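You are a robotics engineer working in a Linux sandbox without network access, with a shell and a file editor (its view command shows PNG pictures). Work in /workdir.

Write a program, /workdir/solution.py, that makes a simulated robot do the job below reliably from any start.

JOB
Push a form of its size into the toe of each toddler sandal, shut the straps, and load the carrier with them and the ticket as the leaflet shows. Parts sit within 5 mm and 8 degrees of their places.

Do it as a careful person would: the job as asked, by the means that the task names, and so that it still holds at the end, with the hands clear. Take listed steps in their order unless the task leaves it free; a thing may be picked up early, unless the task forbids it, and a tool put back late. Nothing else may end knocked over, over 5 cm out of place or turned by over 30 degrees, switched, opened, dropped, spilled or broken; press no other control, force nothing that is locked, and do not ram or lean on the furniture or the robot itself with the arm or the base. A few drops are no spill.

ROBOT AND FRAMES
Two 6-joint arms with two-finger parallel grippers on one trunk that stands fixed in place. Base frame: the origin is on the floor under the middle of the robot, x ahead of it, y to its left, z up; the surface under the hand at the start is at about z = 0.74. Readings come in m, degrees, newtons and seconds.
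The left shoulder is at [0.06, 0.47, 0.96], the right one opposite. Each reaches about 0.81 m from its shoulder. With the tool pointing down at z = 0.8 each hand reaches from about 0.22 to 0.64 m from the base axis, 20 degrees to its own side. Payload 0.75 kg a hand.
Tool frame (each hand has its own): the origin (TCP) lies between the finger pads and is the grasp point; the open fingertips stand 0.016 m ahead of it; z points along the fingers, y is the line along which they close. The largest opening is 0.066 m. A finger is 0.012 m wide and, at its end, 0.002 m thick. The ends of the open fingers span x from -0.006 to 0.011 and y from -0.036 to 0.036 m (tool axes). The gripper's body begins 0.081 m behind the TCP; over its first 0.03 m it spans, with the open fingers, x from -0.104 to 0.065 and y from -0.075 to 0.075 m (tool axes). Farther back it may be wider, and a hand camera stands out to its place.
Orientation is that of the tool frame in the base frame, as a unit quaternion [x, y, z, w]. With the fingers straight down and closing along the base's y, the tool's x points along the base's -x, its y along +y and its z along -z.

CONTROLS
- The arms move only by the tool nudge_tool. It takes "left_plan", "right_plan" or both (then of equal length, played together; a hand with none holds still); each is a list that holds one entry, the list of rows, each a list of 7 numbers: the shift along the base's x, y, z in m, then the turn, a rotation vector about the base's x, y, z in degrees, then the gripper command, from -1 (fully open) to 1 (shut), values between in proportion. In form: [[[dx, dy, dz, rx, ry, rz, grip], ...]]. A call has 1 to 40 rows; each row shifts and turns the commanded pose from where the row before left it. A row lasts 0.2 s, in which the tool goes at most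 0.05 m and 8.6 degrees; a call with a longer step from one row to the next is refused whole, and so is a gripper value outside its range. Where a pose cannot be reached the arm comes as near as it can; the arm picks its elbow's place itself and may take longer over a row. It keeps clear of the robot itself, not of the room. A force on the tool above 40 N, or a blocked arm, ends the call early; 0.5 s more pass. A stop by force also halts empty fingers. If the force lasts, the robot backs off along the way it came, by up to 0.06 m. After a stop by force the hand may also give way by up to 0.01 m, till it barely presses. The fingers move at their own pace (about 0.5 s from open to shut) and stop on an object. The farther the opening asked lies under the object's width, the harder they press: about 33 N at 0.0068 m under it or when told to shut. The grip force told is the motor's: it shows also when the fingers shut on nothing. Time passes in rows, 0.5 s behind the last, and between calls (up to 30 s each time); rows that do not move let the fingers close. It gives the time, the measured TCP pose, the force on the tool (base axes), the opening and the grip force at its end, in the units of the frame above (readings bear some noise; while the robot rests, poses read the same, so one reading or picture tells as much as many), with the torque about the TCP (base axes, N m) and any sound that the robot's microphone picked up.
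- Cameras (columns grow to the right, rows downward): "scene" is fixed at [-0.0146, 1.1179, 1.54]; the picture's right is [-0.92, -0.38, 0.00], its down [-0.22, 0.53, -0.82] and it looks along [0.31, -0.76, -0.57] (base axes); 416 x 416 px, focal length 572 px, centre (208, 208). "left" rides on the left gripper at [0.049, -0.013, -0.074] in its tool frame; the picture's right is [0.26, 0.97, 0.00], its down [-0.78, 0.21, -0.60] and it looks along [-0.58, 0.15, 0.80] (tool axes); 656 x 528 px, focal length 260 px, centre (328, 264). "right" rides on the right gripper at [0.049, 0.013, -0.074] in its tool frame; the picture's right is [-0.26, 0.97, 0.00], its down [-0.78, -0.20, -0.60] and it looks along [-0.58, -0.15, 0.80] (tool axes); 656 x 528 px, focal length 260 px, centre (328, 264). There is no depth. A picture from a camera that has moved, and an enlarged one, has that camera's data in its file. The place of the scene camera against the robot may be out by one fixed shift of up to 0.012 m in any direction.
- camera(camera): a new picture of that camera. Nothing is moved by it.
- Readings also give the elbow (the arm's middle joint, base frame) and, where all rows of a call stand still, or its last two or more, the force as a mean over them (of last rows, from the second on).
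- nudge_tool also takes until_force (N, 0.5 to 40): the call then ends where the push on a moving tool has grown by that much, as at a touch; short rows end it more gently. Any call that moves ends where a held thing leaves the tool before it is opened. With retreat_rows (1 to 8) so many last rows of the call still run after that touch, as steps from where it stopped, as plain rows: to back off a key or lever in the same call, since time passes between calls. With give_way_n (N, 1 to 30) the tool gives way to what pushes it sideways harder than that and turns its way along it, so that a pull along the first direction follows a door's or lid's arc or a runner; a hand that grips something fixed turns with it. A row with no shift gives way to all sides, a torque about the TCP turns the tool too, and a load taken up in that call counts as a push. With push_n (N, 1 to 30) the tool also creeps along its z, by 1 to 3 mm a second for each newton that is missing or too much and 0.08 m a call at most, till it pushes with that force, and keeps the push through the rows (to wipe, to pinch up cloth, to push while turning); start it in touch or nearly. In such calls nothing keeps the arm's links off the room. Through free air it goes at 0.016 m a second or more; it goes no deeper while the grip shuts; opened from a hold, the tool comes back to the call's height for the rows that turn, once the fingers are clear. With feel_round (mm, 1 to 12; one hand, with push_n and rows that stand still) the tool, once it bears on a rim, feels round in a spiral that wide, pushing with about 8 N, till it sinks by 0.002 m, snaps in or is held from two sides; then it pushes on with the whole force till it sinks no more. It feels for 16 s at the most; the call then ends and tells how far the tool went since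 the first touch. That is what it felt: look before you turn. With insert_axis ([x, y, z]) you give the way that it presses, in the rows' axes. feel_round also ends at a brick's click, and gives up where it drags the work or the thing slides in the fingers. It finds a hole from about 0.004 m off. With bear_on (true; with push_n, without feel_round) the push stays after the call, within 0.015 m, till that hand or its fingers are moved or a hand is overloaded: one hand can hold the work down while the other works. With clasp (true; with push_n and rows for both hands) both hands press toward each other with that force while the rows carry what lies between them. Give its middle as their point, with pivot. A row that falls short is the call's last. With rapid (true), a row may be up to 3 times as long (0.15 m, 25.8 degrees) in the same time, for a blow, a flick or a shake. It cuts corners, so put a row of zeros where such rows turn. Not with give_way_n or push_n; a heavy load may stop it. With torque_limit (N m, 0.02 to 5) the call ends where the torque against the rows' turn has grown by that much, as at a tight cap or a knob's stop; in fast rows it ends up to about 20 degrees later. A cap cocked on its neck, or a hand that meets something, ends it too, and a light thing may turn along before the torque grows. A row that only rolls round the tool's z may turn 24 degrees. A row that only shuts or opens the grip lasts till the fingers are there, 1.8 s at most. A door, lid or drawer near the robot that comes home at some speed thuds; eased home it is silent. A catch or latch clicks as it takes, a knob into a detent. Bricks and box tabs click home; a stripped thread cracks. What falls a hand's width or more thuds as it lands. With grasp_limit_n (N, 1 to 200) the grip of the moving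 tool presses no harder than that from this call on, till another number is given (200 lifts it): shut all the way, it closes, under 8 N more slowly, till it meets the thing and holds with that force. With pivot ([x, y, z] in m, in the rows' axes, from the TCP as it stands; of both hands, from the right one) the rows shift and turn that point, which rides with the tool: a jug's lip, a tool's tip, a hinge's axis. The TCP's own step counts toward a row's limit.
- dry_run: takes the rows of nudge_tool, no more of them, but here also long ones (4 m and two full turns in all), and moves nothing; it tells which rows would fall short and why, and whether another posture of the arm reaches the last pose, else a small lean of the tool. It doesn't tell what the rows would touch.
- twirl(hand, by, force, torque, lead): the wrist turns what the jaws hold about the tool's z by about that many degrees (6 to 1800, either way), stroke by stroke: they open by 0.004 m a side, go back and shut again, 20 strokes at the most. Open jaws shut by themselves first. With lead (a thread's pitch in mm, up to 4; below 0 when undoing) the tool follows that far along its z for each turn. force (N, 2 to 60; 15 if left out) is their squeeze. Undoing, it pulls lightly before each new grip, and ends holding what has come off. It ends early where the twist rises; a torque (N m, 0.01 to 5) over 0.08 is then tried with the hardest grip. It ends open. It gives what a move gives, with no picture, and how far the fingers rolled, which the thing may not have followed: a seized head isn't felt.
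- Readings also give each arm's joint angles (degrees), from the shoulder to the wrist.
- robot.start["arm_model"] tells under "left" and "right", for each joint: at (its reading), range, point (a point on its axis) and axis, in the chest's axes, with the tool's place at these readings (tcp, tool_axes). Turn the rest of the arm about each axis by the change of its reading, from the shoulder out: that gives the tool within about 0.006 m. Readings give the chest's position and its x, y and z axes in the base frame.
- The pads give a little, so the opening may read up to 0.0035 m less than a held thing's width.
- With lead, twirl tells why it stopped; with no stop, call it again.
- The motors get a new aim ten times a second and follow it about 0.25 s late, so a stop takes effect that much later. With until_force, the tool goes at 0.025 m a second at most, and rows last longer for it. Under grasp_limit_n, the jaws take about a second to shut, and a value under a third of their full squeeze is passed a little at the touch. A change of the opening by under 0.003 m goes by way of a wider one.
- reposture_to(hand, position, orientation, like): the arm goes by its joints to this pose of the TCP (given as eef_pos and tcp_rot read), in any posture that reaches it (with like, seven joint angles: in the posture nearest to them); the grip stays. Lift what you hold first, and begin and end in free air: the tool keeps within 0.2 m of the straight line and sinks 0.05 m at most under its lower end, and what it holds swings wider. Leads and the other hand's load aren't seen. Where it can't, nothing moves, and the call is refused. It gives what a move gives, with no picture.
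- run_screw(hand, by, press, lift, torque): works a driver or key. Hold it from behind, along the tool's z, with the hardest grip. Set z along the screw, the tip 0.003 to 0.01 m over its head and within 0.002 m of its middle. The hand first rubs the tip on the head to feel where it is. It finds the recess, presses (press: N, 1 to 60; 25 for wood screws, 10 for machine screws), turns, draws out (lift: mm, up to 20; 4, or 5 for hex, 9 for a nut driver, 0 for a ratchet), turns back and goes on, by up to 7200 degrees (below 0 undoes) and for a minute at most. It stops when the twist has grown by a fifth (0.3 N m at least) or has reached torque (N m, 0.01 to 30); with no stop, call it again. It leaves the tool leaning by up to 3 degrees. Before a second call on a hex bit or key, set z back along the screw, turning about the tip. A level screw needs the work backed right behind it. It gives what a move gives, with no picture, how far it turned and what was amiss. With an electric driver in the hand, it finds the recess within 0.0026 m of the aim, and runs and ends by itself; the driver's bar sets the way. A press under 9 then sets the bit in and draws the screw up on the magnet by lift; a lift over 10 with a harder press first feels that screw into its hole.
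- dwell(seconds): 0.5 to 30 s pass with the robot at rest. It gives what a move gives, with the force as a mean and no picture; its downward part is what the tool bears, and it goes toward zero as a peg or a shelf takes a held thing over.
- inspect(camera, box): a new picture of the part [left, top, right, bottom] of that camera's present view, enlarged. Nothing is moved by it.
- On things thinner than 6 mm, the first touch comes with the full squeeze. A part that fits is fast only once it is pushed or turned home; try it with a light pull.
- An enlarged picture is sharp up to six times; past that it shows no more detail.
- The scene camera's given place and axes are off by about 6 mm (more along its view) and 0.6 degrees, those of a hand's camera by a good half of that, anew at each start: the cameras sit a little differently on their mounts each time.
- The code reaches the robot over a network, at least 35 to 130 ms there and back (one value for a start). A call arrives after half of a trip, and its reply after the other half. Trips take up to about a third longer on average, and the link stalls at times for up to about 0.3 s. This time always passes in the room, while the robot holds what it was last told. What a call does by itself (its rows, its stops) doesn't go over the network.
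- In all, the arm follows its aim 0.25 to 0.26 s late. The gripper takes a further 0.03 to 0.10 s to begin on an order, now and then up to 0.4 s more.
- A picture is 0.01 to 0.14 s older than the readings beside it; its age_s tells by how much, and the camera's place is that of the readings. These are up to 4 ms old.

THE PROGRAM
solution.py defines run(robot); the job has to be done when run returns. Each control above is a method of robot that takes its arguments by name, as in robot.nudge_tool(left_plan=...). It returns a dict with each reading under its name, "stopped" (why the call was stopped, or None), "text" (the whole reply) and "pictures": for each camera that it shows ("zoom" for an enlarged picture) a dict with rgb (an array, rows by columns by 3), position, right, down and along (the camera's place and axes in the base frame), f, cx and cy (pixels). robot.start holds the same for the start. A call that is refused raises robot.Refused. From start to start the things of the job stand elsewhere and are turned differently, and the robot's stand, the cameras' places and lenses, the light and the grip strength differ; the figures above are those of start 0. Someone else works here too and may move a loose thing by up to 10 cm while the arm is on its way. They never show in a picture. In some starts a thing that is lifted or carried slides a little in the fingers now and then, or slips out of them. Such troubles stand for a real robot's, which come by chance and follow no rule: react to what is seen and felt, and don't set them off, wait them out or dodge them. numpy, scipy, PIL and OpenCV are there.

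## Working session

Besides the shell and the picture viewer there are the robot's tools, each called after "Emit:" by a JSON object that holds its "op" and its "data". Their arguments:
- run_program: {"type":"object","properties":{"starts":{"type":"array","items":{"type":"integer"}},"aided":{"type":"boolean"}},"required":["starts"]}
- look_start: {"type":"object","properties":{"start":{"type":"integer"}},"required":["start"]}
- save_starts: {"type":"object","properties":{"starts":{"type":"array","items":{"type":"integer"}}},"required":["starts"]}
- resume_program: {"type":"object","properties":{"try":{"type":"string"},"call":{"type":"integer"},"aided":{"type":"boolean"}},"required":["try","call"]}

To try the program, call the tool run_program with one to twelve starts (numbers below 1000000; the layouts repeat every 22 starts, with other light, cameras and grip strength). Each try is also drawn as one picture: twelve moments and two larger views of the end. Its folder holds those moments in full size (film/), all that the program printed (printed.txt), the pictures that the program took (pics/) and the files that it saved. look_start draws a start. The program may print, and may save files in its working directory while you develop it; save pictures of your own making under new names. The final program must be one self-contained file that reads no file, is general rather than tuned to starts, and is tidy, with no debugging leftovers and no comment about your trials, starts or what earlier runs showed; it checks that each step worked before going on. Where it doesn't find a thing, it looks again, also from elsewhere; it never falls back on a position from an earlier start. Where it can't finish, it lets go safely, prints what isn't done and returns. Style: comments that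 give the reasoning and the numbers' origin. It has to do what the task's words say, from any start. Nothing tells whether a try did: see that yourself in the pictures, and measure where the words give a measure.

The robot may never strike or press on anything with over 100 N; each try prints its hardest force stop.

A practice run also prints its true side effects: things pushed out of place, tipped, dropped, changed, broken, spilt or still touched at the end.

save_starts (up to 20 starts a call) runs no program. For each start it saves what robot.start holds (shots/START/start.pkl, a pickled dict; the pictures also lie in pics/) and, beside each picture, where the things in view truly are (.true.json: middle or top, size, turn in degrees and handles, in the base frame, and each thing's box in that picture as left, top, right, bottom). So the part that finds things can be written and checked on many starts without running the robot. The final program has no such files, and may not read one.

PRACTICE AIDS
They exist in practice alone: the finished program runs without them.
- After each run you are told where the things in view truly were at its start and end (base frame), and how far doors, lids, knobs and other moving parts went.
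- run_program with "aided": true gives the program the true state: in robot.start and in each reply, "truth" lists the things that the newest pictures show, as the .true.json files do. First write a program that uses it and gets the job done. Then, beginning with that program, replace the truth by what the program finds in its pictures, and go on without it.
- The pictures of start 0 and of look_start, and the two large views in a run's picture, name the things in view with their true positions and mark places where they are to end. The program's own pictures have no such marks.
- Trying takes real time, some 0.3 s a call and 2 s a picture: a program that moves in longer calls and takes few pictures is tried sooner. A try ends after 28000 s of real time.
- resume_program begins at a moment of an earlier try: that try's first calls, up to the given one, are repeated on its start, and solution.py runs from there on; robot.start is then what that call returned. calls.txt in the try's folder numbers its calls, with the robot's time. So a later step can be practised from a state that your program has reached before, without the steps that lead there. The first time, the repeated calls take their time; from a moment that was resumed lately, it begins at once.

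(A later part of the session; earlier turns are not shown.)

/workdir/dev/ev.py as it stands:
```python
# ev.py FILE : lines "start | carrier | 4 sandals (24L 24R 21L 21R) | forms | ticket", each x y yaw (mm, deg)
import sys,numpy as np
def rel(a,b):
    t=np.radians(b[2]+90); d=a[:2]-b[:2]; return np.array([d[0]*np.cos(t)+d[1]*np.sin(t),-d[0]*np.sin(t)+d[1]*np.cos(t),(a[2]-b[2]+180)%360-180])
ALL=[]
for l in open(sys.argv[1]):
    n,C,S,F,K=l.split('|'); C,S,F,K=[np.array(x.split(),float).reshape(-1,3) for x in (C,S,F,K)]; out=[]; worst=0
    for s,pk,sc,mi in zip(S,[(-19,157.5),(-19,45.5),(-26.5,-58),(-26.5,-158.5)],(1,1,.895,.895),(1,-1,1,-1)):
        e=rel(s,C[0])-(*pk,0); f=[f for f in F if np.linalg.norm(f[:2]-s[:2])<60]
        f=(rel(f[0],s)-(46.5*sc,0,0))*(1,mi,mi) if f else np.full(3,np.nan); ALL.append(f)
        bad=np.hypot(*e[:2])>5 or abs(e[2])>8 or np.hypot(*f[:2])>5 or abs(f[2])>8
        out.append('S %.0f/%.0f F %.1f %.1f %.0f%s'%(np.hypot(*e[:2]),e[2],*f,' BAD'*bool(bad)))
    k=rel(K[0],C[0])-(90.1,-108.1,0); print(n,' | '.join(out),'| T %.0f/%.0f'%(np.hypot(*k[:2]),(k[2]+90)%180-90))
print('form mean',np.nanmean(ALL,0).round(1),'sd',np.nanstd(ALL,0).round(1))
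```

```bash
cd /workdir && cat > tmp/e064.txt <<'E'
220|562 82 -91|547 239 -91 545 128 -90 533 26 -91 535 -74 -92|591 127 -92 577 -75 -88 576 25 -96|650 -27 -91
221|583 21 -88|559 179 -89 563 67 -90 560 -38 -89 562 -138 -88|610 67 -88 605 180 -92 602 -35 -93 604 -138 -84|677 -84 -87
229|560 -55 -87|535 102 -86 541 -10 -88 538 -113 -87 544 -214 -88|581 106 -88 587 -7 -90 586 -213 -87 580 -112 -86|654 -159 -87
231|534 -6 -94|527 152 -94 519 41 -95 503 -60 -93 497 -161 -93|566 39 -92 574 150 -96 544 -63 -92 539 -162 -92|613 -119 -94
236|552 8 -93|544 166 -91 537 57 -95 523 -47 -92 518 -149 -93|583 53 -97 591 165 -95 565 -47 -97 559 -154 -91|635 -104 -93
239|504 31 -89|484 189 -89 486 77 -89 480 -26 -89 483 -128 -88|533 76 -86 531 188 -86 523 -24 -92 525 -127 -85|600 -74 -89
240|465 17 91|485 -141 91 483 -30 91 490 73 90 488 174 90|436 -33 88 438 -143 88 448 73 91 447 173 88|374 124 -89
241|535 41 -93|527 201 -95 520 87 -93 506 -16 -91 501 -116 -93|566 84 -92 549 -17 -92 543 -119 -92|619 -72 -93
E
python3 dev/ev.py tmp/e064.txt; cat src/p7_plan.py
```

```text
220 S 1/0 F nan nan nan | S 1/1 F -0.5 1.0 2 | S 2/0 F 1.4 -0.2 -5 | S 3/-1 F 0.4 -0.5 -4 | T 1/0
221 S 1/-1 F -0.5 0.2 -3 | S 1/-2 F 0.5 -0.0 -2 | S 1/-1 F 0.4 2.3 -4 | S 0/0 F 0.4 1.5 -4 | T 0/1
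229 S 2/1 F -0.3 0.8 -2 | S 2/-1 F -0.4 -1.4 2 | S 2/0 F 0.4 -1.2 1 | S 2/-1 F 0.4 0.5 -1 | T 2/0
231 S 1/0 F 0.5 1.3 -2 | S 1/-1 F 0.5 -2.1 -3 | S 2/1 F -0.5 -0.9 1 | S 1/1 F 0.4 -1.2 -1 | T 4/0
236 S 3/2 F 0.5 -0.2 -4 | S 3/-2 F -0.3 -0.0 2 | S 2/1 F 0.4 1.5 -5 | S 1/0 F -0.4 2.8 -2 | T 1/0
239 S 2/0 F 0.5 -1.8 3 | S 2/0 F 0.5 1.8 -3 | S 2/0 F 1.4 1.2 -3 | S 3/1 F 0.4 0.5 -3 | T 4/0
240 S 2/0 F 0.5 1.2 -3 | S 3/0 F 0.5 -2.2 3 | S 3/-1 F 0.4 0.0 1 | S 2/-1 F -0.6 -1.0 2 | T 1/0
241 S 3/-2 F nan nan nan | S 2/0 F -0.4 0.6 -1 | S 1/2 F 1.4 -0.2 -1 | S 1/0 F 0.5 0.8 -1 | T 0/0
form mean [ 0.3  0.2 -1.3] sd [0.6 1.3 2.4]


# ---------------------------------------------------------------- planning

# Choices are made by cost: 1 is about a 20 degree tilt of the hand, a joint at the end of its range, or 3.5 mm of room.
STOP_COST = 3           # of putting a thing down on the way, to take it up anew
SLIP_COST = 11          # of lifting a form high by its sloping walls
CLEAR_HEIGHT = 0.125    # above the table: over the open straps, which are the tallest things
CARRYING_HEIGHT = 0.014
PUSHING_OPENING = 0.004     # the two fingers together are then as wide as the flat part of a form's lip
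SIDE_LEANS = 0, 5, -5, 12, -12, 20, -20
FORM_ATTITUDES = [(roll * DEG, pitch * DEG) for roll in (16, 9, 0, -7, 22) for pitch in (9, 0, 18, -7)]


def risk(room):
    """The cost of passing something this closely; the hand's scatter is about a millimetre."""
    return 10 * np.exp(-np.maximum(room, -0.01) / (1.5 * MM))


def strain(arm, ways):
    """For each row of poses, a cost for coming near the ends of the working range; infinite beyond them."""
    margin = arm.margin(ways).min(axis=-1)
    return np.where(margin > 0.5 * DEG, np.exp(-margin / (4 * DEG)), np.inf)


def approach(T):
    """The way out from a hold: up till the tips are free, then back along the fingers, so that the camera sees the thing."""
    return np.stack([T, raised(T, 0.012), raised(T, 0.025), backed(raised(T, 0.025), 0.04)], axis=-3)


def way_out(solid, T, obstacles, axes, rise):
    """Climb from T in small steps, each time stepping aside (along `axes`) to where there is most room.

    Returns the poses and the least room on the way. Backward, it is the way in.
    """
    sidesteps = np.array(list(itertools.product((0, -2, 2, -4, -6), (0, -1, 1), [3.0]))) * MM
    penalty = 0.12 * np.linalg.norm(sidesteps[:, :2], axis=1)
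    way, least = [T], solid.room(T, obstacles, 0.012)
    while way[-1][2, 3] < T[2, 3] + rise and least > -2 * MM:
        options = np.repeat(way[-1][None], len(sidesteps), axis=0)
        options[:, :3, 3] += sidesteps @ axes.T
        room = solid.room(options, obstacles, 0.008)
        best = np.argmax(room - penalty)
        way.append(options[best])
        least = min(least, room[best])
    return way, least


def first_touch(solid, T, direction, beads):
    """The pose at which the solid first touches the beads, coming along the direction through T."""
    line = np.array([shifted(T, step * np.asarray(direction)) for step in np.arange(-0.03, 0.04, 0.5 * MM)])
    return line[np.argmin(np.maximum(solid.room(line, beads, 0.003), 0))]


def spread_out(poses, points):
    """Where the points lie, seen from above, with each of the poses."""
    return points @ poses[:, :2, :3].transpose(0, 2, 1) + poses[:, None, :2, 3]


def within(corners, points, margin):
    """Whether the points lie in the convex hull of the corners, seen from above and widened by the margin."""
    edges = ConvexHull(corners[:, :2]).equations
    return np.all(points[..., :2] @ edges[:, :2].T + edges[:, 2] < margin, axis=-1)


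def slants(headings, leans, sides):
    """Hand orientations (from angles in degrees) with their costs."""
    return [(pointing(heading * DEG, lean * DEG, side * DEG), abs(lean - 10) / 50 + abs(side) / 40)
            for heading, lean, side in itertools.product(headings, leans, sides)]


def tip_ways(pose, points, orientations):
    """For each of the (orientation, cost), the poses that lead the fingertips along points of the frame `pose`, and the costs."""
    hands = np.array([tips_at(np.zeros(3), R) for R, _ in orientations])
    return pose @ np.array([frame(point) for point in points]) @ hands[:, None], [cost for _, cost in orientations]


class Planner:
    """Chooses arms, holds and ways, from where the things are believed to be."""

    def __init__(self, arms):
        self.arms, self.carrier, self.stand, self.ticket = arms, Carrier(), Stand(), Ticket()
        self.sandals = [Sandal(*key) for key in Carrier.pockets]
        self.forms = [Form(sandal.size) for sandal in self.sandals]
        self.load = []                  # what rides on the carrier
        self.leaflet_foot = np.inf
        self.floor = None               # points where things have stood: between them there is surely table
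        self.homes = {}                 # where the carrier and the stand stood before they were first moved

    @property
    def things(self):
        return [thing for thing in [self.carrier, self.stand, self.ticket, *self.sandals, *self.forms] if thing.pose is not None]

    def obstacles(self, *without, near=None):
        """Beads of the things. Those off the carrier were mostly seen only from afar, so they are given 4 mm more."""
        found = np.vstack([np.zeros((0, 4))] + [thing.beads + (0, 0, 0, 4 * MM * (thing not in self.load + [self.carrier]))
                                                for thing in self.things if thing not in without])
        return found if near is None else found[np.linalg.norm(found[:, :3] - near[:3, 3], axis=1) < 0.3]

    def forms_for(self, sandal):
        return [form for form in self.forms if form.size == sandal.size and form.pose is not None]

    def support(self, points):
        """The height of the table or the plate under the points."""
        local = (points[..., :2] - self.carrier.pose[:2, 3]) @ self.carrier.pose[:2, :2]
        return TABLE + PLATE_TOP * np.all(np.abs(local) < PLATE_HALF, axis=-1)

    def laid(self, form):
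        """An upright form as it comes to rest where it is: as low as it can, with part of its rim perhaps on the plate."""
        pose, rim = flat(*form.pose[:2, 3], yaw_of(form.pose)), form.rim
        heights = self.support(apply(pose, rim)) - TABLE
        z, along, across = linprog((1, -5 * MM, 0), -np.c_[np.ones(len(rim)), rim[:, :2]], -heights, bounds=(None, None)).x
        return form.at(pose @ frame((0, 0, z), rot(1, -np.arcsin(along)) @ rot(0, np.arcsin(across))))

    def move_carrier(self, pose):
        pose = flat(*pose[:2, 3], yaw_of(pose))     # made anew, lest rounding errors compound
        for thing in self.load:
            thing.pose = pose @ inv(self.carrier.pose) @ thing.pose
        self.carrier.pose = pose

    @contextlib.contextmanager
    def supposing(self):
        """Try out changes to the things, and undo them afterward."""
        before, load = [(thing, dict(vars(thing))) for thing in self.things], list(self.load)
        try:
            yield
        finally:
            self.load = load
            for thing, state in before:
                thing.__dict__ = state

    # -- getting about

    def past_leaflet(self, solid, poses):
        """How far the solid sticks out beyond a plane that leans back by 25 degrees, in front of the leaflet."""
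        normal = np.array([1, 0, -np.tan(25 * DEG)])
        levels = normal @ np.asarray(poses)[..., :3, :]
        return (levels[..., :3] @ solid.corners.T).max(axis=-1) + levels[..., 3] - normal @ (self.leaflet_foot, 0, TABLE)

    def overhead(self, arm, solid, T, height):
        """Poses from T up to where the solid is `height` above the table, then back from the leaflet."""
        up = raised(T, max(TABLE + height - solid.lowest(T), 0))
        inward = unit((arm.shoulder - up[:3, 3]) * (1, 1, 0))
        up = next((U for U in (shifted(up, inward * step) for step in (0, 0.01, 0.025, 0.05)) if arm.margin(U) > 0), up)
        return [up, shifted(up, (-max(self.past_leaflet(solid, up) + 0.015, 0), 0, 0))]

    def route(self, arm, solid, start, goal, obstacles, least_height, clearance):
        """Joint angles up, across and down to the goal, no higher than it takes to pass everything; None if there is no way."""
        for height in np.arange(least_height, 0.3, 0.012):
            out, back = (self.overhead(arm, solid, T, height) for T in (start, goal))
            try:
                legs = arm.straight_path(start, out, 0.015), arm.straight_path(goal, [goal] + back, 0.015)
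            except Failed:
                continue
            across = arm.joint_path(legs[0][-1], legs[1][-1])
            poses = np.array([arm.tool_pose(q) for q in across])
            # A blend of joint angles rises or dips on the way; where the arm allows, that is evened out.
            even, heights = poses.copy(), solid.lowest(poses)
            even[:, 2, 3] += np.linspace(heights[0], heights[-1], len(poses)) - heights
            if arm.margin(even).min() > 0:
                across, poses = list(arm.solve(even)), even
            if (solid.lowest(poses).min() > TABLE + least_height - 0.007 and self.past_leaflet(solid, poses).max() < 0.005
                    and solid.room(poses, obstacles).min() > clearance):
                return legs[0] + across + legs[1][-2::-1]
        return None

    def carrying_route(self, arm, thing, hold, goal):
        """The route on which a slip would do least harm.

        What falls under 3 cm stays upright. So the thing is turned and brought near while it is low over free
        table, and only then lifted over what is in the way.
        """
        solid, obstacles = hand(arm.opening).joined(thing.solid, inv(hold)), self.obstacles(thing)

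        def leg(start, end):
            return self.route(arm, solid, start, end, obstacles, CARRYING_HEIGHT, 0.012)

        def harm(path):
            poses = [arm.tool_pose(q) for q in path]
            motion = [np.dot(gap(*pair), (1, 0.3)) for pair in zip(poses, poses[1:])]
            return motion @ np.interp(solid.lowest(poses[1:]) - TABLE, (0.03, 0.06), (0.15, 1))

        here, there = arm.goal @ inv(hold), goal @ inv(hold)
        places = here[:2, 3] + box(np.arange(-0.3, 0.31, 0.03), np.arange(-0.6, 0.61, 0.03), [0])[:, :2]
        halts = np.array([flat(*place, yaw_of(there), TABLE + CARRYING_HEIGHT) for place in places[within(self.floor, places, 0)]]) @ hold
        halts = halts[arm.margin(halts) > 2 * DEG]
        detours = np.linalg.norm(halts[:, None, :2, 3] - [arm.goal[:2, 3], goal[:2, 3]], axis=-1)
        halts, detours = (array[solid.room(halts, obstacles) > 0.014] for array in (halts, detours))
        chosen = {index for weights in [(0.2, 1), (1, 1), (1, 0.2)] for index in np.argsort(detours @ weights)[:4]}
        legs = [(leg(arm.goal, halts[index]), leg(halts[index], goal)) for index in chosen]
        return min(filter(None, [leg(arm.goal, goal)] + [first + last for first, last in legs if first and last]), key=harm, default=None)

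    def viewpoints(self, arm, target, distance, headings=range(-180, 180, 15)):
        """Reachable tool poses, high above the things, whose camera sees the target well clear of the fingers.

        Returns the poses and the lines of sight.
        """
        mount, solid = arm.camera_mount(), hand(FULL_OPENING)
        turns = np.array([R for R, _ in slants(headings, range(-45, 31, 10), range(-30, 31, 10))])
        sights = turns @ mount[:3, :3] @ unit(np.array([0, -0.4, 1]))
        poses = np.array([frame(target - distance * sight - R @ mount[:3, 3], R) for R, sight in zip(turns, sights)])
        usable = ((arm.margin(poses) > 3 * DEG) & (solid.lowest(poses) > TABLE + CLEAR_HEIGHT)
                  & (self.past_leaflet(solid, poses) < -0.015))
        return poses[usable], sights[usable]

    # -- carrying things

    def reach_costs(self, thing, poses):
        """The cost of each arm (second last axis) and hold (last axis) with the thing at the poses, were it alone."""
        holds = poses[..., None, :, :] @ thing.holds
        ways = np.stack([holds, raised(holds, 0.07), approach(holds)[..., -1, :, :]], axis=-3)
        tips = np.vstack([TIP_EDGE + (0, side * (thing.approach_opening / 2 + 2 * MM), 0) for side in (1, -1)])
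        tips = tips @ np.swapaxes(holds[..., :3, :3], -1, -2) + holds[..., None, :3, 3]
        clear = (BODY.lowest(holds) > TABLE + 8 * MM) & np.all(tips[..., 2] > self.support(tips), axis=-1)
        return np.stack([np.where(clear, strain(arm, ways), np.inf) for arm in self.arms], axis=-2) + thing.hold_costs / 2

    def accesses(self, thing, pose, wanted=True):
        """For each arm and hold, the cost of taking the thing up from this pose or putting it down there."""
        costs = np.where(wanted, self.reach_costs(thing, pose), np.inf)
        usable = np.isfinite(costs).any(axis=0)
        obstacles = np.vstack([self.obstacles(thing, near=pose), thing.at(pose).beads])
        room = hand(thing.approach_opening).room(approach(pose @ thing.holds[usable]), obstacles, 0.012).min(axis=1, initial=1)
        costs[:, usable] += np.where(room > 1.5 * MM, risk(room), np.inf)
        return costs

    def stops(self, thing):
        """Free places to put a thing down on the way, and the room round them."""
        poses = np.array([flat(x, y, yaw * DEG) for x in np.arange(0.24, 0.7, 0.025) for y in np.arange(-0.55, 0.56, 0.025)
                          for yaw in range(0, 360, 30)]) @ frame(-thing.middle * (1, 1, 0))
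        feet = spread_out(poses, thing.solid.corners[ConvexHull(thing.solid.corners[:, :2]).vertices])
        poses = poses[within(self.floor, feet, 0.01).all(axis=1) & (feet[..., 0].max(axis=1) < self.leaflet_foot - 0.02)]
        on_plate = self.support(poses[:, :3, 3]) > TABLE
        poses, on_top = poses[~on_plate], raised(poses[on_plate], PLATE_TOP)
        # For a sandal, the carrier's top may be the only free place that both arms reach.
        on_top = on_top[self.stands_level(thing, on_top)] if isinstance(thing, Sandal) else self.props(thing)
        others = np.vstack([self.obstacles(thing, self.carrier)[::3], self.carrier.holder_beads])
        room = np.r_[thing.solid.room(poses, self.obstacles(thing)[::3], 0.04), thing.solid.room(on_top, others, 0.04)]
        return np.r_[poses, on_top][room > 0.012], room[room > 0.012]

    def props(self, form):
        """Poses in which a form leans with its nose on the edge of the plate; its widest place is then 6 mm off the table."""
        edge = 12 * MM * form.scale
        leant = frame((0, 0, PLATE_TOP), rot(1, -np.arcsin(PLATE_TOP / (edge + FORM_FOOT * form.scale * MM)))) @ frame((-edge, 0, 0))
        return np.array([self.carrier.pose @ frame(R=rot(2, k * np.pi / 2)) @ frame((-PLATE_HALF[k % 2], along, 0)) @ leant
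< truncated lines 255-347 >
...s).min(axis=1) < TABLE + PLATE_TOP + 5 * MM] = np.inf
        best = np.inf, None, None
        for index in np.argsort(costs.min(axis=0)):
            if costs[:, index].min() >= best[0]:
                break
            room = hand(opening).room(ends[index, :-2], obstacles, 0.012).min()
            if (cost := costs[:, index].min() + risk(room)) < best[0]:
                best = cost, self.arms[costs[:, index].argmin()], ways[index]
        return best

    def form_stroke(self, sandal, form):
        """Down between the heel wall and the form (3 poses), then on to home, aiming at the sandal's axis under the toe cap.

        There is only room to go down with the fingers leaning over the form. But so they would bear down on its
        lip and swing it round, so they lean the other way as they start to push.
        """
        x, y, _ = apply(inv(sandal.pose) @ form.pose, mm(-FORM_HALF_LENGTH, 0, 0) * sandal.scale) / sandal.scale / MM
        tip = FORM_HOME + FORM_HALF_LENGTH / 2
        line = sandal.pose @ frame(mm(tip, 0, 0) * sandal.scale, rot(2, np.arctan2(-y, tip - x))) @ frame(mm(-tip, 0, 0) * sandal.scale)
        x = min(x, -17)
        tips = mm((x - 3, 0, 72), (x - 4, 0, 53), (x - 6.5, 0, 42), (x, 0, 39), (x + 8, 0, 37),
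                  *np.linspace((x + 16, 0, 37), (6, 0, 37), 4)) * sandal.scale
        ways, costs = [], []
        for turned, entry, lean, side in itertools.product((0, 1), range(-35, 16, 10), range(-15, 36, 10), SIDE_LEANS):
            # The finger is a wedge: its two edges slope by 21 and 11 degrees. Leans are taken from its middle line.
            leans = np.r_[[entry] * 3, np.array([0.6, 0.25]) * (entry - lean) + lean, [lean] * 4] + (-5 if turned else 5)
            # Leaning to one side, the fingers are set so that they still meet the lip squarely, and in its middle.
            tilt = rot(2, np.arctan(np.tan((lean - 16) * DEG) * np.sin(side * DEG))) @ rot(0, side * DEG)
            aside = ((FOOTBED + FORM_HEIGHT) * sandal.scale * MM - tips[:, 2:]) * (0, np.tan(side * DEG), 0)
            turns = [tilt @ leaning(angle * DEG, turned) for angle in leans]
            ways.append([line @ frame(tip - R @ TIP_EDGE[turned], R) for tip, R in zip(tips + aside, turns)])
            costs.append(max(15 - lean, 0) / 10 + max(-lean, 0) / 4 + abs(lean - entry) / 80 + abs(side) / 15)
        costs += risk(hand(PUSHING_OPENING).room(np.array(ways)[:, 2], form.beads, 0.012))
        obstacles = np.vstack([sandal.beads, self.obstacles(form, sandal, near=sandal.pose)])
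        obstacles[:len(sandal.body_beads), 3] -= 2 * MM     # a brush against the heel wall only shifts the sandal in its pocket
        return self.stroke(np.array(ways), costs, PUSHING_OPENING, obstacles)

    def side_stroke(self, sandal, form, side):
        """Down beside the lip of a form that lies askew in the toe, on its left (side 1) or its right (-1).

        On the hinge's side the open strap overhangs that place, so the fingers may also come in from behind or across the lip.
        """
        x, y, _ = apply(inv(sandal.pose) @ form.pose, mm(6 - FORM_HALF_LENGTH, 0, 0) * sandal.scale)
        orientations = slants(range(0, 360, 15), range(-20, 41, 10), range(-40, 41, 10))
        descent = [(1, 78), (0.7, 67), (0.4, 56), (0.15, 46), (0, 38)]      # the share of the detour that is left, and the height
        lines = [mm(*[(-share * back, side * (out - share * inward), z) for share, z in descent]) * sandal.scale + (x, y, 0)
                 for out in (20, 24) for back, inward in [(0, 0), (0, 18), (22, 12)]]
        ways, costs = zip(*(tip_ways(sandal.pose, line, orientations) for line in lines))
        return self.stroke(np.concatenate(ways), np.concatenate(costs), 0, np.vstack([form.beads, self.obstacles(near=sandal.pose)]))

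    def arc_stroke(self, sandal, arc, trail_cost):
        """Down outside the strap, then round its hinge with it, through the (degrees, mm) of the arc.

        `trail_cost` rates the degrees by which the fingertips trail the hand.
        """
        arc = [HINGE + radius * rot(2, angle * DEG)[:2, 0] for angle, radius in arc]
        line = np.array([(arc[0][0] + 18, 110), arc[0] + (18, 0), *arc])
        tips = np.c_[np.full(len(line), np.mean(STRAP_EDGES)), line * (-sandal.foot, 1)] * sandal.scale * MM
        obstacles = np.vstack([self.obstacles(sandal, near=sandal.pose), sandal.beads[:len(sandal.body_beads)]])
        orientations = [(R, cost + trail_cost(np.arctan2(-sandal.foot * R[1, 2], -R[2, 2]) / DEG))
                        for R, cost in slants(range(0, 360, 30), range(-20, 51, 10), range(-30, 31, 10))]
        return self.stroke(*tip_ways(sandal.pose, tips, orientations), 0, obstacles)

    def strap_stroke(self, sandal):
        """Bring the strap over till it lies shut.

        The tips should trail the hand by 20 degrees or more: the fingers' flank then also holds the sandal down.
        Pushed level, it rocks, and that shakes the form out of its place.
        """
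        return self.arc_stroke(sandal, [(52, 68), (70, 66), (90, 65), (110, 64), (125, 64), (143, 64)], lambda trail: max(20 - trail, 0) / 6)

    def raising_stroke(self, sandal):
        """Stand up a strap that has fallen wide open. Trailing fingers would come down on its top, so they are kept upright."""
        angles = np.linspace(50 - (sandal.strap - STRAP_OPEN) / DEG, 52, 4)
        return self.arc_stroke(sandal, zip(angles, (70, 67, 66, 66)), lambda trail: max(trail + 5, 0) / 5)

    def clearing_stroke(self, form):
        """Push a form that the fingers cannot get round out into the open: (cost, arm, poses, shift)."""
        on_table = np.all(self.support(apply(form.pose, form.rim)) == TABLE)
        others = self.obstacles(form) if on_table else np.vstack([self.obstacles(form, self.carrier), self.carrier.holder_beads])
        room, options = min(form.solid.room(form.pose, others), 0) - MM, []
        for heading, length in itertools.product(range(0, 360, 30), (0.03, 0.05, 0.08)):
            shift = length * rot(2, yaw_of(form.pose) + heading * DEG)[:, 0]
            swept = np.array([shifted(form.pose, share * shift) for share in np.linspace(0.2, 1, 5)])
            if within(self.floor, swept[-1, :2, 3], 0) and form.solid.room(swept, others).min() > room:
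                cost = self.accesses(form, self.laid(form.at(swept[-1])).pose).min()
                options.append((cost + 20 * length + abs(np.sin(heading * DEG)), shift))    # pushed from the side, it tends to turn
        best = np.inf, None, None, None
        for cost, shift in sorted(options, key=lambda option: option[0])[:8]:
            if cost < best[0]:
                centre, along = apply(form.pose, form.middle), unit(shift)
                start = centre - along * (np.max((centre - form.beads[:, :3]) @ along) + 0.008)
                start[2] = self.support(np.linspace(start, centre + shift)).max() + 0.006
                ways = tip_ways(frame(start), mm(*box([0], [0], (90, 60, 35, 15, 0))),
                                slants(range(0, 360, 30), range(-20, 41, 10), (-15, 0, 15)))
                effort, arm, way = self.stroke(*ways, 0, self.obstacles(near=form.pose), shift + 0.008 * along)
                best = min(best, (cost + effort, arm, way, shift), key=lambda option: option[0])
        return best

    def carrier_stroke(self, shift):
        """Push the carrier at its end, by a shift along its length; two open fingers keep it from turning."""
        if self.in_the_way(self.pushed_pose(shift)):
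            return np.inf, None, None
        back = -np.sign(shift)
        tips = [(0, back * (PLATE_HALF[1] + out * MM), z * MM) for out, z in [(22, 95), (22, 65), (22, 40), (22, 20), (22, 5), (12, 5)]]
        return self.stroke(*tip_ways(self.carrier.pose, tips, slants((-90, 90), range(-40, 46, 5), (-3, 0, 3))), FULL_OPENING,
                           self.obstacles(self.carrier), self.carrier.pose[:3, 1] * (shift - 0.01 * back))

    # -- where the carrier should stand

    def seating_cost(self, sandal):
        goals = self.accesses(sandal, self.carrier.place_of(sandal))
        return goals.min() + max(self.transfer(sandal, goals)[0] - 3 * STOP_COST, 0) if goals.min() < np.inf else np.inf

    def stuffing_cost(self, sandal):
        """The cost of all that is to be done to the sandal once it is in its pocket."""
        with self.supposing():
            sandal.pose, sandal.strap = self.carrier.place_of(sandal), sandal.strap_rest
            self.load.append(sandal)
            form = Form(sandal.size, sandal.pose @ frame(mm(-8, 0, FOOTBED * sandal.scale)))
            taking = min((self.accesses(other, other.pose).min() for other in self.forms_for(sandal)), default=0)
            return taking + self.insertions(form, sandal).min() + self.form_stroke(sandal, form)[0] + self.strap_stroke(sandal)[0]

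    def pushing_cost(self, sandal):
        return self.form_stroke(sandal, sandal.form.at(sandal.pose @ sandal.form.pose))[0]

    def ticket_plan(self):
        """The cost, the arm, the hold and the ticket's pose in the holder; it may face either way."""
        picks = self.accesses(self.ticket, self.ticket.pose)
        options = [(picks + self.accesses(self.ticket, self.carrier.pose @ slot), slot) for slot in (Carrier.slot, Carrier.slot @ HALF_TURN)]
        costs, slot = min(options, key=lambda option: option[0].min())
        return costs.min(), *self.cheapest(self.ticket, costs), slot

    def ticket_cost(self):
        """It counts threefold, since the way into the slot needs some reach to spare."""
        return 3 * self.ticket_plan()[0]

    def stays_near(self, thing, pose):
        """Whether the pose is safely within the 5 cm and 30 degrees by which a thing may end out of place."""
        return np.all(np.less(gap(self.homes.get(thing, thing.pose), pose), (0.043, 23 * DEG)))

    def stand_plan(self):
        """A better place for a stand whose ticket is too far or too askew to be taken well.

        Returns what to hold (the ticket's faces count as the stand), the arm, the hold, and the stand's new pose; or None.
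        """
        stand, ticket = self.stand, self.ticket
        picks = {thing: self.accesses(thing, thing.pose) for thing in (stand, ticket)}
        best, plan = picks[ticket][:, ticket.over_sandals].min(), None
        for heading, length, turn in itertools.product(range(90, 271, 30), (0.02, 0.04), (0, -10, 10, -20, 20)) if best > 1.5 else []:
            pose = shifted(stand.pose @ frame(R=rot(2, turn * DEG)), length * rot(2, heading * DEG)[:, 0])
            if self.stays_near(stand, pose) and stand.solid.room(pose, self.obstacles(stand, ticket)) > 0.006:
                with self.supposing():
                    stand.pose, ticket.pose = pose, raised(pose, Ticket.rest)
                    taking = self.accesses(ticket, ticket.pose, ticket.over_sandals).min() + 10 * length + abs(turn) / 50
                    for thing in picks if taking < best else []:
                        costs = picks[thing] + self.accesses(thing, thing.pose, np.isfinite(picks[thing]))
                        if (cost := taking + costs.min() / 4) < best:
                            best, plan = cost, (thing, *self.cheapest(thing, costs), pose)
        return plan

    def pushed_pose(self, shift):
        return self.carrier.pose @ frame((0, shift, 0))

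    def in_the_way(self, pose):
        """The things that the carrier or its load would brush on the way to this pose."""
        riders = [self.carrier] + self.load
        motions = np.array([between(self.carrier.pose, pose, share) for share in (0.33, 0.67, 1)]) @ inv(self.carrier.pose)
        return [other for other in self.things if other not in riders
                and min(rider.solid.room(motions @ rider.pose, other.beads).min() for rider in riders) < 0.012]

    def aside_plan(self, thing, shift):
        """How to take a thing out of the way of the carrier, and of the hand that pushes it: (cost, arm, hold, stop)."""
        lane = np.vstack([self.carrier.at(self.pushed_pose(end)).beads for end in (-0.05 * np.sign(shift), shift)])
        picks = self.accesses(thing, thing.pose)
        if thing in (self.stand, self.ticket) or not (found := self.best_stop(thing, picks, np.zeros_like(picks), 25, lane)):
            return np.inf, None, None, None
        return found[0], *self.cheapest(thing, found[1]), found[2]

    def best_shift(self, cost_of, easy):
        """How far to push the carrier along, if the next stage is not easy where it stands: (the cost in all, the shift).

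        Between the arms, the far side of the table is at the very end of their reach.
        """
        best = cost_of(), 0
        for shift in np.outer((25, 50, 75, 100, 130, 165), (MM, -MM)).ravel() if best[0] > easy else []:
            cost, pose = 1 + 20 * abs(shift), self.pushed_pose(shift)
            if cost + easy / 2 >= best[0] or self.carrier.at(pose).beads[:, 0].max() > self.leaflet_foot:
                continue
            with self.supposing():
                for thing in self.in_the_way(pose):
                    if cost + STOP_COST + easy / 2 < best[0]:
                        effort, _, _, stop = self.aside_plan(thing, shift)
                        cost, thing.pose = cost + effort / 2, thing.pose if stop is None else stop
                cost += self.carrier_stroke(shift)[0]
                self.move_carrier(pose)
                if cost + easy / 2 < best[0]:
                    best = min(best, (cost + cost_of(), shift))
        return best

    def draw_plan(self):
        """How to draw the carrier nearer by the heel of a sandal in it: (cost, arm, sandal, hold, the carrier's new pose).

        No hand reaches behind its far side. Drawn off its middle, it turns as a plate on its four corners does.
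        """
        best = np.inf, None, None, None, None
        for sandal in self.sandals:
            aside = Carrier.pockets[sandal.size, sandal.foot][1, 3]
            for length in (0.02, 0.035) if sandal in self.load else []:
                length *= -np.sign(self.carrier.pose[0, 0])
                pose = self.carrier.pose @ frame((length, 0, 0), rot(2, -length * aside / (PLATE_HALF @ PLATE_HALF)))
                if abs(pose[0, 3] - self.homes.get(self.carrier, self.carrier.pose)[0, 3]) < 0.042 and not self.in_the_way(pose):
                    costs = self.accesses(sandal, sandal.pose)
                    with self.supposing():
                        self.move_carrier(pose)
                        costs = costs + self.accesses(sandal, sandal.pose, np.isfinite(costs))
                    arm, hold = self.cheapest(sandal, costs)
                    cost = 4 + costs.min() / 2 - 60 * abs(length) + 3 * sandal.latched      # its form could not be set right again
                    best = min(best, (cost, arm, sandal, hold, pose), key=lambda plan: plan[0])
        return best
```

View /workdir/runs/064_start237/film.png

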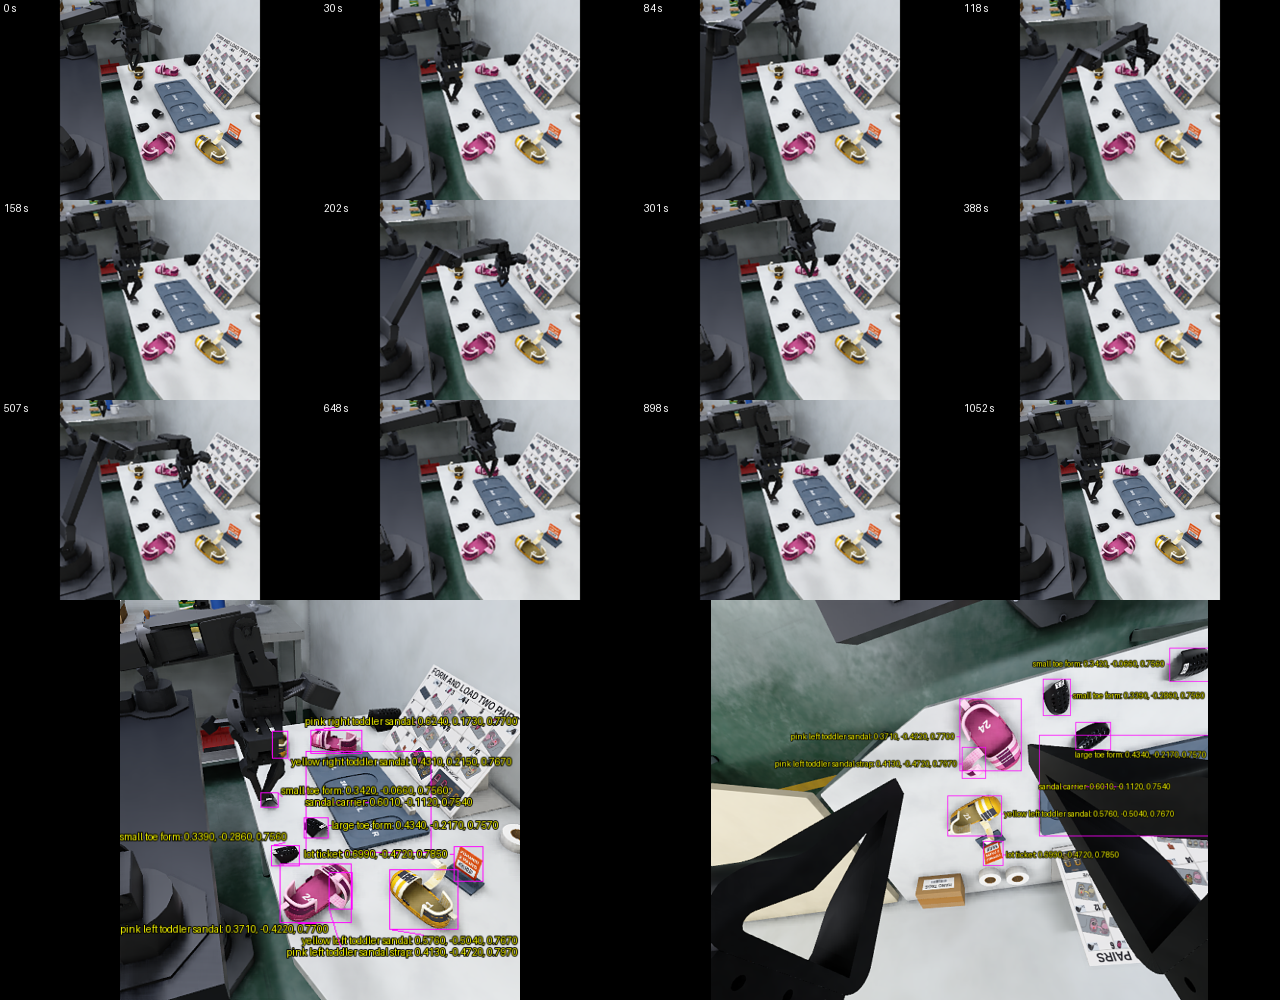

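View /workdir/runs/064_start238/film.png

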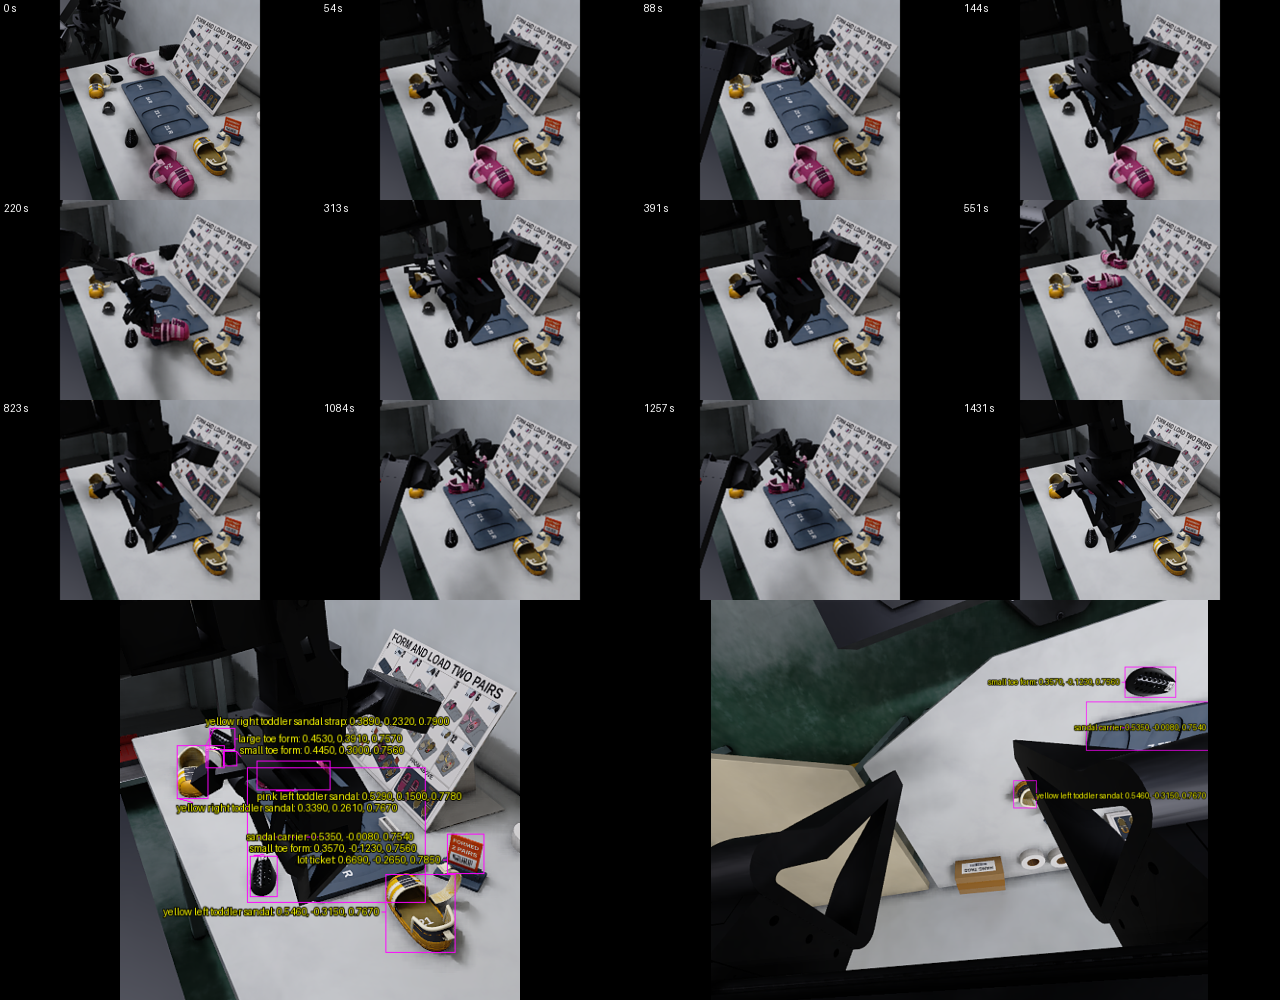

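```bash
cd /workdir && sed -n 255,348p src/p7_plan.py; ls dev; cat dev/devlib.py | head -120
```

```text
        return reaches.max(axis=1).min(axis=1) > 0.02

    def best_stop(self, thing, picks, goals, limit=np.inf, barred=None):
        """The best place to put a thing down on its way, outside the hull of the `barred` points.

        Returns the whole cost, what each arm and hold costs on the way there, and the pose; None if all are over the limit.
        """
        stops, room = self.stops(thing)
        extra = STOP_COST + thing.haul_cost * np.linalg.norm(stops[:, :3, 3] - thing.pose[:3, 3], axis=1) + (0.04 - room) / 0.03
        if barred is not None:
            extra[within(barred, spread_out(stops, thing.own_beads[::5, :3]), 0.02).any(axis=1)] = np.inf
        there = self.reach_costs(thing, stops)
        least, best = (picks + there).min(axis=(1, 2)) + (there + goals).min(axis=(1, 2)) + extra, None
        for k in np.argsort(least)[:200]:
            if least[k] >= limit - 0.2:
                break
            there = self.accesses(thing, stops[k], np.isfinite(picks) | np.isfinite(goals))
            if (cost := (picks + there).min() + (there + goals).min() + extra[k]) < limit:
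                limit, best = cost, (cost, picks + there, stops[k])
        return best

    def cheapest(self, thing, costs):
        """The arm and the hold with the least of the costs."""
        arm, index = np.unravel_index(costs.argmin(), costs.shape)
        return self.arms[arm], thing.holds[index]

    def transfer(self, thing, goals):
        """How to bring the thing to its use, given what each arm and hold costs there.

        Returns the cost, the arm and the hold to take it with, and where to put it down on the way (or None).
        """
        picks = self.accesses(thing, thing.pose)
        cost, choice, stop = direct = (picks + goals).min(), picks + goals, None
        if cost > picks.min() + goals.min() + STOP_COST:
            cost, choice, stop = self.best_stop(thing, picks, goals, cost) or direct
        return cost, *self.cheapest(thing, choice), stop

    def insertion(self, arm, form, sandal, hold, limit=15):
        """The cheapest way to bring a held form into the mouth of the toe: (cost, tool poses from the release upward).

        The fingers have to pass between the heel wall's posts and the open strap, which takes the hand
        rolled away from the strap or leaning well back. The form is let go 3 mm above the footbed.
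        """
        best = limit, None
        solid = hand(form.width + 2 * MM).joined(form.solid, inv(hold))
        obstacles = self.obstacles(form, near=sandal.pose)
        for roll, pitch in FORM_ATTITUDES:
            R = rot(1, pitch) @ rot(0, -sandal.foot * roll)
            height = FOOTBED * sandal.scale * MM + 3 * MM - solid.lowest(frame(R=R) @ hold)
            releases = np.array([sandal.pose @ frame(((nose - FORM_HALF_LENGTH) * sandal.scale * MM, y * MM, height), R) @ hold
                                 for nose in (34, 37, 40, 43) for y in (0, -1.5, 1.5)])
            if arm.margin(releases[0]) < 0 or BODY.lowest(releases[0]) < TABLE + PLATE_TOP + 5 * MM:
                continue
            room = solid.room(releases, obstacles, 0.006)
            fuss = abs(roll) / (20 * DEG) + abs(pitch) / (30 * DEG)
            if 2 * risk(room.max()) + fuss > best[0]:
                continue
            way, room = way_out(solid, releases[room.argmax()], obstacles, sandal.pose[:3, :3], 0.054)
            cost = 2 * risk(room) + fuss + strain(arm, way[::3] + [raised(way[-1], 0.02)])
            if cost < best[0]:
                best = cost, way
        return best if best[1] else (np.inf, None)

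    def insertions(self, form, sandal):
        """For each arm and hold, the cost of the insertion that it allows; those far above the best of their kind are left out."""
        costs = np.full((len(self.arms), len(form.holds)), np.inf)
        firm = np.array([form.is_firm(hold) for hold in form.holds])
        for index, k in itertools.product(np.argsort(form.hold_costs), range(len(self.arms))):
            limit = min(costs[:, firm == firm[index]].min() + STOP_COST + 1, 15)
            costs[k, index] = self.insertion(self.arms[k], form, sandal, form.holds[index], limit)[0]
        return costs + SLIP_COST * ~firm

    # -- strokes with the fingertips

    def stroke(self, ways, costs, opening, obstacles, onward=(0, 0, 0)):
        """The cheapest of the ways (rows of tool poses): (cost, arm, poses).

        The arm must also be able to come down to the first pose, to go `onward` from the last, and to lift off.
        """
        last = shifted(ways[:, -1:], onward)
        ends = np.concatenate([raised(ways[:, :1], 0.03), raised(ways[:, :1], 0.015), ways, last, raised(last, 0.06)], axis=1)
        costs = np.array([strain(arm, ends) for arm in self.arms]) + costs
        costs[:, BODY.lowest(ways).min(axis=1) < TABLE + PLATE_TOP + 5 * MM] = np.inf
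        best = np.inf, None, None
        for index in np.argsort(costs.min(axis=0)):
            if costs[:, index].min() >= best[0]:
                break
            room = hand(opening).room(ends[index, :-2], obstacles, 0.012).min()
            if (cost := costs[:, index].min() + risk(room)) < best[0]:
                best = cost, self.arms[costs[:, index].argmin()], ways[index]
        return best

    def form_stroke(self, sandal, form):
        """Down between the heel wall and the form (3 poses), then on to home, aiming at the sandal's axis under the toe cap.
acc.py
ba.py
base0.py
bm.py
carve.py
ck.py
cl1.py
d1.py
d2.py
devlib.py
devlib_old.py
e0.py
e1.py
e10.py
e11.py
e12.py
e13.py
e14.py
e15.py
e16.py
e17.py
e18.py
e19.py
e2.py
e20.py
e21.py
e22.py
e23.py
e24.py
e25.py
e26.py
e27.py
e28.py
e29.py
e3.py
e4.py
e5.py
e6.py
e7.py
e8.py
e9.py
ed.py
errm.py
ev.py
fd.py
fe.py
fe2.py
fitshape.py
fitshape2.py
fitshape3.py
fitshape4.py
fitshape5.py
fitshape6.py
fl1.py
fl2.py
fr.py
fr2.py
fr3.py
fr4.py
fr5.py
fr6.py
fs.py
ft.py
ih.py
ins.py
kf1.py
kf2.py
kf3.py
kf4.py
lab.py
lay.py
lay2.py
lay3.py
lg.py
lib.py
mz.py
off.py
pf.py
pl1.py
pl2.py
pl3.py
pl4.py
pl5.py
plot.py
ps2.py
r22.py
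r24.py
recal.py
sa.py
sa2.py
sa3.py
sh.py
ss1.py
ss2.py
ss3.py
st1.py
st2.py
st3.py
sv1.py
t1.py
t19.py
t2.py
t3.py
t4.py
tk.py
tk1.py
tk2.py
tk3.py
top.py
vw.py
ws.py
zs.py
zs2.py


import pickle,os,time,traceback,sys
np.set_printoptions(precision=4,suppress=True,linewidth=160)
LOG=[]; LAGS=[]; OUT=[]; ROBOT=[None]
def ps(T): return 'None' if T is None else '(%.1f %.1f %.1f | y%.1f p%.1f r%.1f)'%(*(T[:3,3]*1e3),*Rotation.from_matrix(T[:3,:3]).as_euler('ZYX',degrees=True))
def pos(x,y,z): return np.array([x,y,z])*MM
def note(*a):
    if ROBOT[0]: OUT.append('%4d/%3d '%(ROBOT[0].n,len(LOG)-1)+' '.join(map(str,a)))
def callers(k,n=2,skip=('traced','<listcomp>','<genexpr>','look','look_round','vinit')):
    f=sys._getframe(k); out=[]
    while f and len(out)<n:
        if f.f_code.co_name not in skip: out.append(f.f_code.co_name)
        f=f.f_back
    return '<'.join(out)
_vinit=View.__init__
def vinit(self,arm,picture,wide):
    _vinit(self,arm,picture,wide)
    if getattr(arm.robot,'counting',0):
        pic=dict(picture); pic['rgb']=cv2.imencode('.png',picture['rgb'])[1]
        self.log=dict(tag=callers(2),n=arm.robot.n,arm=arm.name,pic=pic,joints=self.joints,opening=arm.opening,pose=self.pose,errors=arm.errors.copy(),mount=arm.mount,shoulder=arm.shoulder,truth=arm.robot.truth,wide=wide,white=np.median(arm.whites,axis=0)); LOG.append(self.log)
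View.__init__=vinit
_fit=fit_outline
def fit_outline(views,thing,reaches,freedom=ON_TABLE,about=None,hiding=()):
    pose=thing.pose; r=_fit(views,thing,reaches,freedom,about,hiding); c=callers(2)
    if ROBOT[0] and not c.startswith('identify') and 'refine' not in callers(2,1,()):
        note('   fit',c,thing.name,'d',ps(inv(pose)@r[0]),'share %.2f len %.2f'%r[1:])
        for v in views: v.log.setdefault('ov',[]).extend(apply(r[0],p) for p in thing.parts); v.log.setdefault('fits',[]).append((thing.name,pose,r,hiding,freedom,about,len(LOG)-1,c))
    return r
_refine=refine; _last=[]
def refine(views,thing,freedom=ON_TABLE,about=None,hiding=()):
    r=_refine(views,thing,freedom,about,hiding); _last.append((r[0],r[1].pose,hiding)); return r
_sight=Job.sight
def sight(self,thing,views,freedom=ON_TABLE):
    p0=thing.pose; _last.clear()
    try: return _sight(self,thing,views,freedom)
    finally:
        if ROBOT[0] and _last:
            sc,p,hiding=max(_last,key=lambda e:e[0]); c=callers(2,1); note('   sight',c,thing.name,'d',ps(inv(p0)@p),'score',*['%.2f'%e[0] for e in _last])
            for v in views: v.log.setdefault('ov',[]).extend(apply(p,q) for q in thing.parts); v.log.setdefault('fits',[]).append((thing.name,p0,(p,sc,0),hiding,freedom,None,len(LOG)-1,c))
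Job.sight=sight
def save(**kw):
    pickle.dump(dict(log=LOG,lags=LAGS,**kw),open('log.pkl','wb')); open('trace.txt','w').write('\n'.join(OUT)+'\n')
class Counting:
    counting=1
    def __init__(s,robot,n=0): s.__dict__.update(r=robot,n=n,start=robot.start,Refused=robot.Refused,truth=None); ROBOT[0]=s
    def __getattr__(s,k):
        if k.startswith('__'): raise AttributeError(k)
        f=getattr(s.r,k)
        def g(*a,**kw):
            s.n+=1; r=f(*a,**kw)
            if r.get('pictures'): s.truth=r.get('truth')
            for l in r['text'].split('\n'):
                if 'heard' in l or 'out of reach' in l: note('   SOUND',l[:180])
            if r.get('stopped'): note('   STOP',r['stopped'])
            return r
        return g
def brief(x):
    if isinstance(x,(Thing,Arm)): return x.name
    if isinstance(x,np.ndarray): return ps(x) if x.shape==(4,4) else str((x*1e3).round()) if x.size<4 else '..'
    if isinstance(x,(float,np.floating)): return '%.4f'%x
    if isinstance(x,(list,tuple)): return '[%s]'%','.join(map(brief,x)) if len(x)<5 else '..'
    return str(x)[:20]
def trace(cls,name,result=False):
    f=getattr(cls,name)
    def traced(self,*a,**kw):
        if not result: note(name,*map(brief,a))
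        r=f(self,*a,**kw)
        if result: note(' ',name,brief(a[0]) if a else '','->',brief(r))
        return r
    traced.__name__=name; setattr(cls,name,traced)
for _n in 'survey seat insert_form push_form shove straighten shut_strap load_ticket clear move_stand slot_in draw_carrier pick put_down push_carrier recover'.split(): trace(Job,_n)
_sf=Job.sight_form
def sight_form(self,s,form):
    try: return _sf(self,s,form)
    finally:
        if len(_last)>2:
            sc,p,hiding=max(_last[2:],key=lambda e:e[0]); T=[t for t in self.robot.truth or [] if 'toe form' in t['name'] and np.linalg.norm(np.subtract(t['centre'],s.pose[:3,3]))<.08]
            S=[t for t in self.robot.truth or [] if t['name'].endswith('toddler sandal') and np.linalg.norm(np.subtract(t['centre'],s.pose[:3,3]))<.05]
            tr=''
            if T and S: d=rot(2,-(S[0]['yaw']+90)*DEG)@np.subtract(T[0]['centre'],S[0]['centre'])*1e3; tr='true (%.1f %.1f %.1f) y%d tilt %d'%(d[0]-7*s.scale,d[1],d[2],(T[0]['yaw']-S[0]['yaw']+180)%360-180,T[0]['tilt'])
            note('   form',ps(inv(s.pose)@p),'score',*['%.2f'%e[0] for e in _last[2:]],tr)
            for l in LOG[-2:]: l.setdefault('ov',[]).extend(apply(p,q) for q in form.parts); l.setdefault('fits',[]).append((form.name,p,(p,sc,0),hiding,ON_TABLE,None,len(LOG)-1,'form'))
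Job.sight_form=sight_form
for _n in 'is_seated'.split(): trace(Job,_n,True)
_follow=Arm.follow
def follow(self,path,free=True,band=1.0):
    trim=0.; q0=self.joints.copy(); _follow(self,path,free,band); d=difference(self.pose,self.goal)
    LAGS.append(dict(n=self.robot.n,arm=self.name,tag=callers(3,2),q0=q0,path=np.array(path),q=self.joints.copy(),slack=self.slack.copy(),free=free,trim=trim,d=d,stick=self.stick.copy(),op=self.opening,grip=self.grip,lead=self.lead(self.wanted)+trim,command=self.command))
    if np.linalg.norm(d[:3])>.003 or not(free or np.any(trim)): note('   lag',callers(3,2),(d[:3]*1e3).round(1),(d[3:]/DEG).round(1),'op',self.opening)
Arm.follow=follow
_chk=Job.check_grip
def check_grip(self,arm): note('   grip',arm.opening); _chk(self,arm)
Job.check_grip=check_grip
_seated=Job.is_seated
def is_seated(self,s,v): note('   off',ps(inv(self.carrier.place_of(s))@s.pose)); return _seated(self,s,v)
Job.is_seated=is_seated
_sa=Sandal.strap_angle
def strap_angle(self,views):
    a=_sa(self,views)
    if ROBOT[0]: note('   strap %.0f'%(a/DEG),[t['now'] for t in ROBOT[0].truth or [] if 'strap' in t['name'] and ('left' in t['name'])==(self.foot>0) and ('pink' in t['name'])==(self.size==24)])
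    return a
Sandal.strap_angle=strap_angle
class _P(pickle.Pickler):
    def persistent_id(s,o):
        if isinstance(o,Counting): return 'robot'
        if (isinstance(o,type) or callable(o)) and globals().get(getattr(o,'__name__',None)) is o and getattr(o,'__module__',0)==Arm.__module__: return 'c:'+o.__name__
def checkpoint(robot,state,tag=''):
    for a in state[0].arms: a.reply={k:v for k,v in a.reply.items() if k!='pictures'}
    with open(f'ck{robot.n}.pkl','wb') as f: _P(f).dump((robot.start,state))
    note('CHECKPOINT',robot.n,tag)
def restore(robot,run,n):
    class U(pickle.Unpickler):
        def persistent_load(s,k): return robot if k=='robot' else globals()[k[2:]]
    robot.n=n; robot.start,state=U(open(f'/workdir/runs/{run}/ck{n}.pkl','rb')).load(); return state
def true_form(j,arm,s,tag):
    j.look(arm); tr=j.robot.truth or []
    T=sorted([t for t in tr if 'toe form' in t['name']],key=lambda t:np.linalg.norm(np.subtract(t['centre'],s.pose[:3,3])))
    S=[t for t in tr if t['name'].endswith('toddler sandal') and np.linalg.norm(np.subtract(t['centre'],s.pose[:3,3]))<.05]
    if T and S:
```

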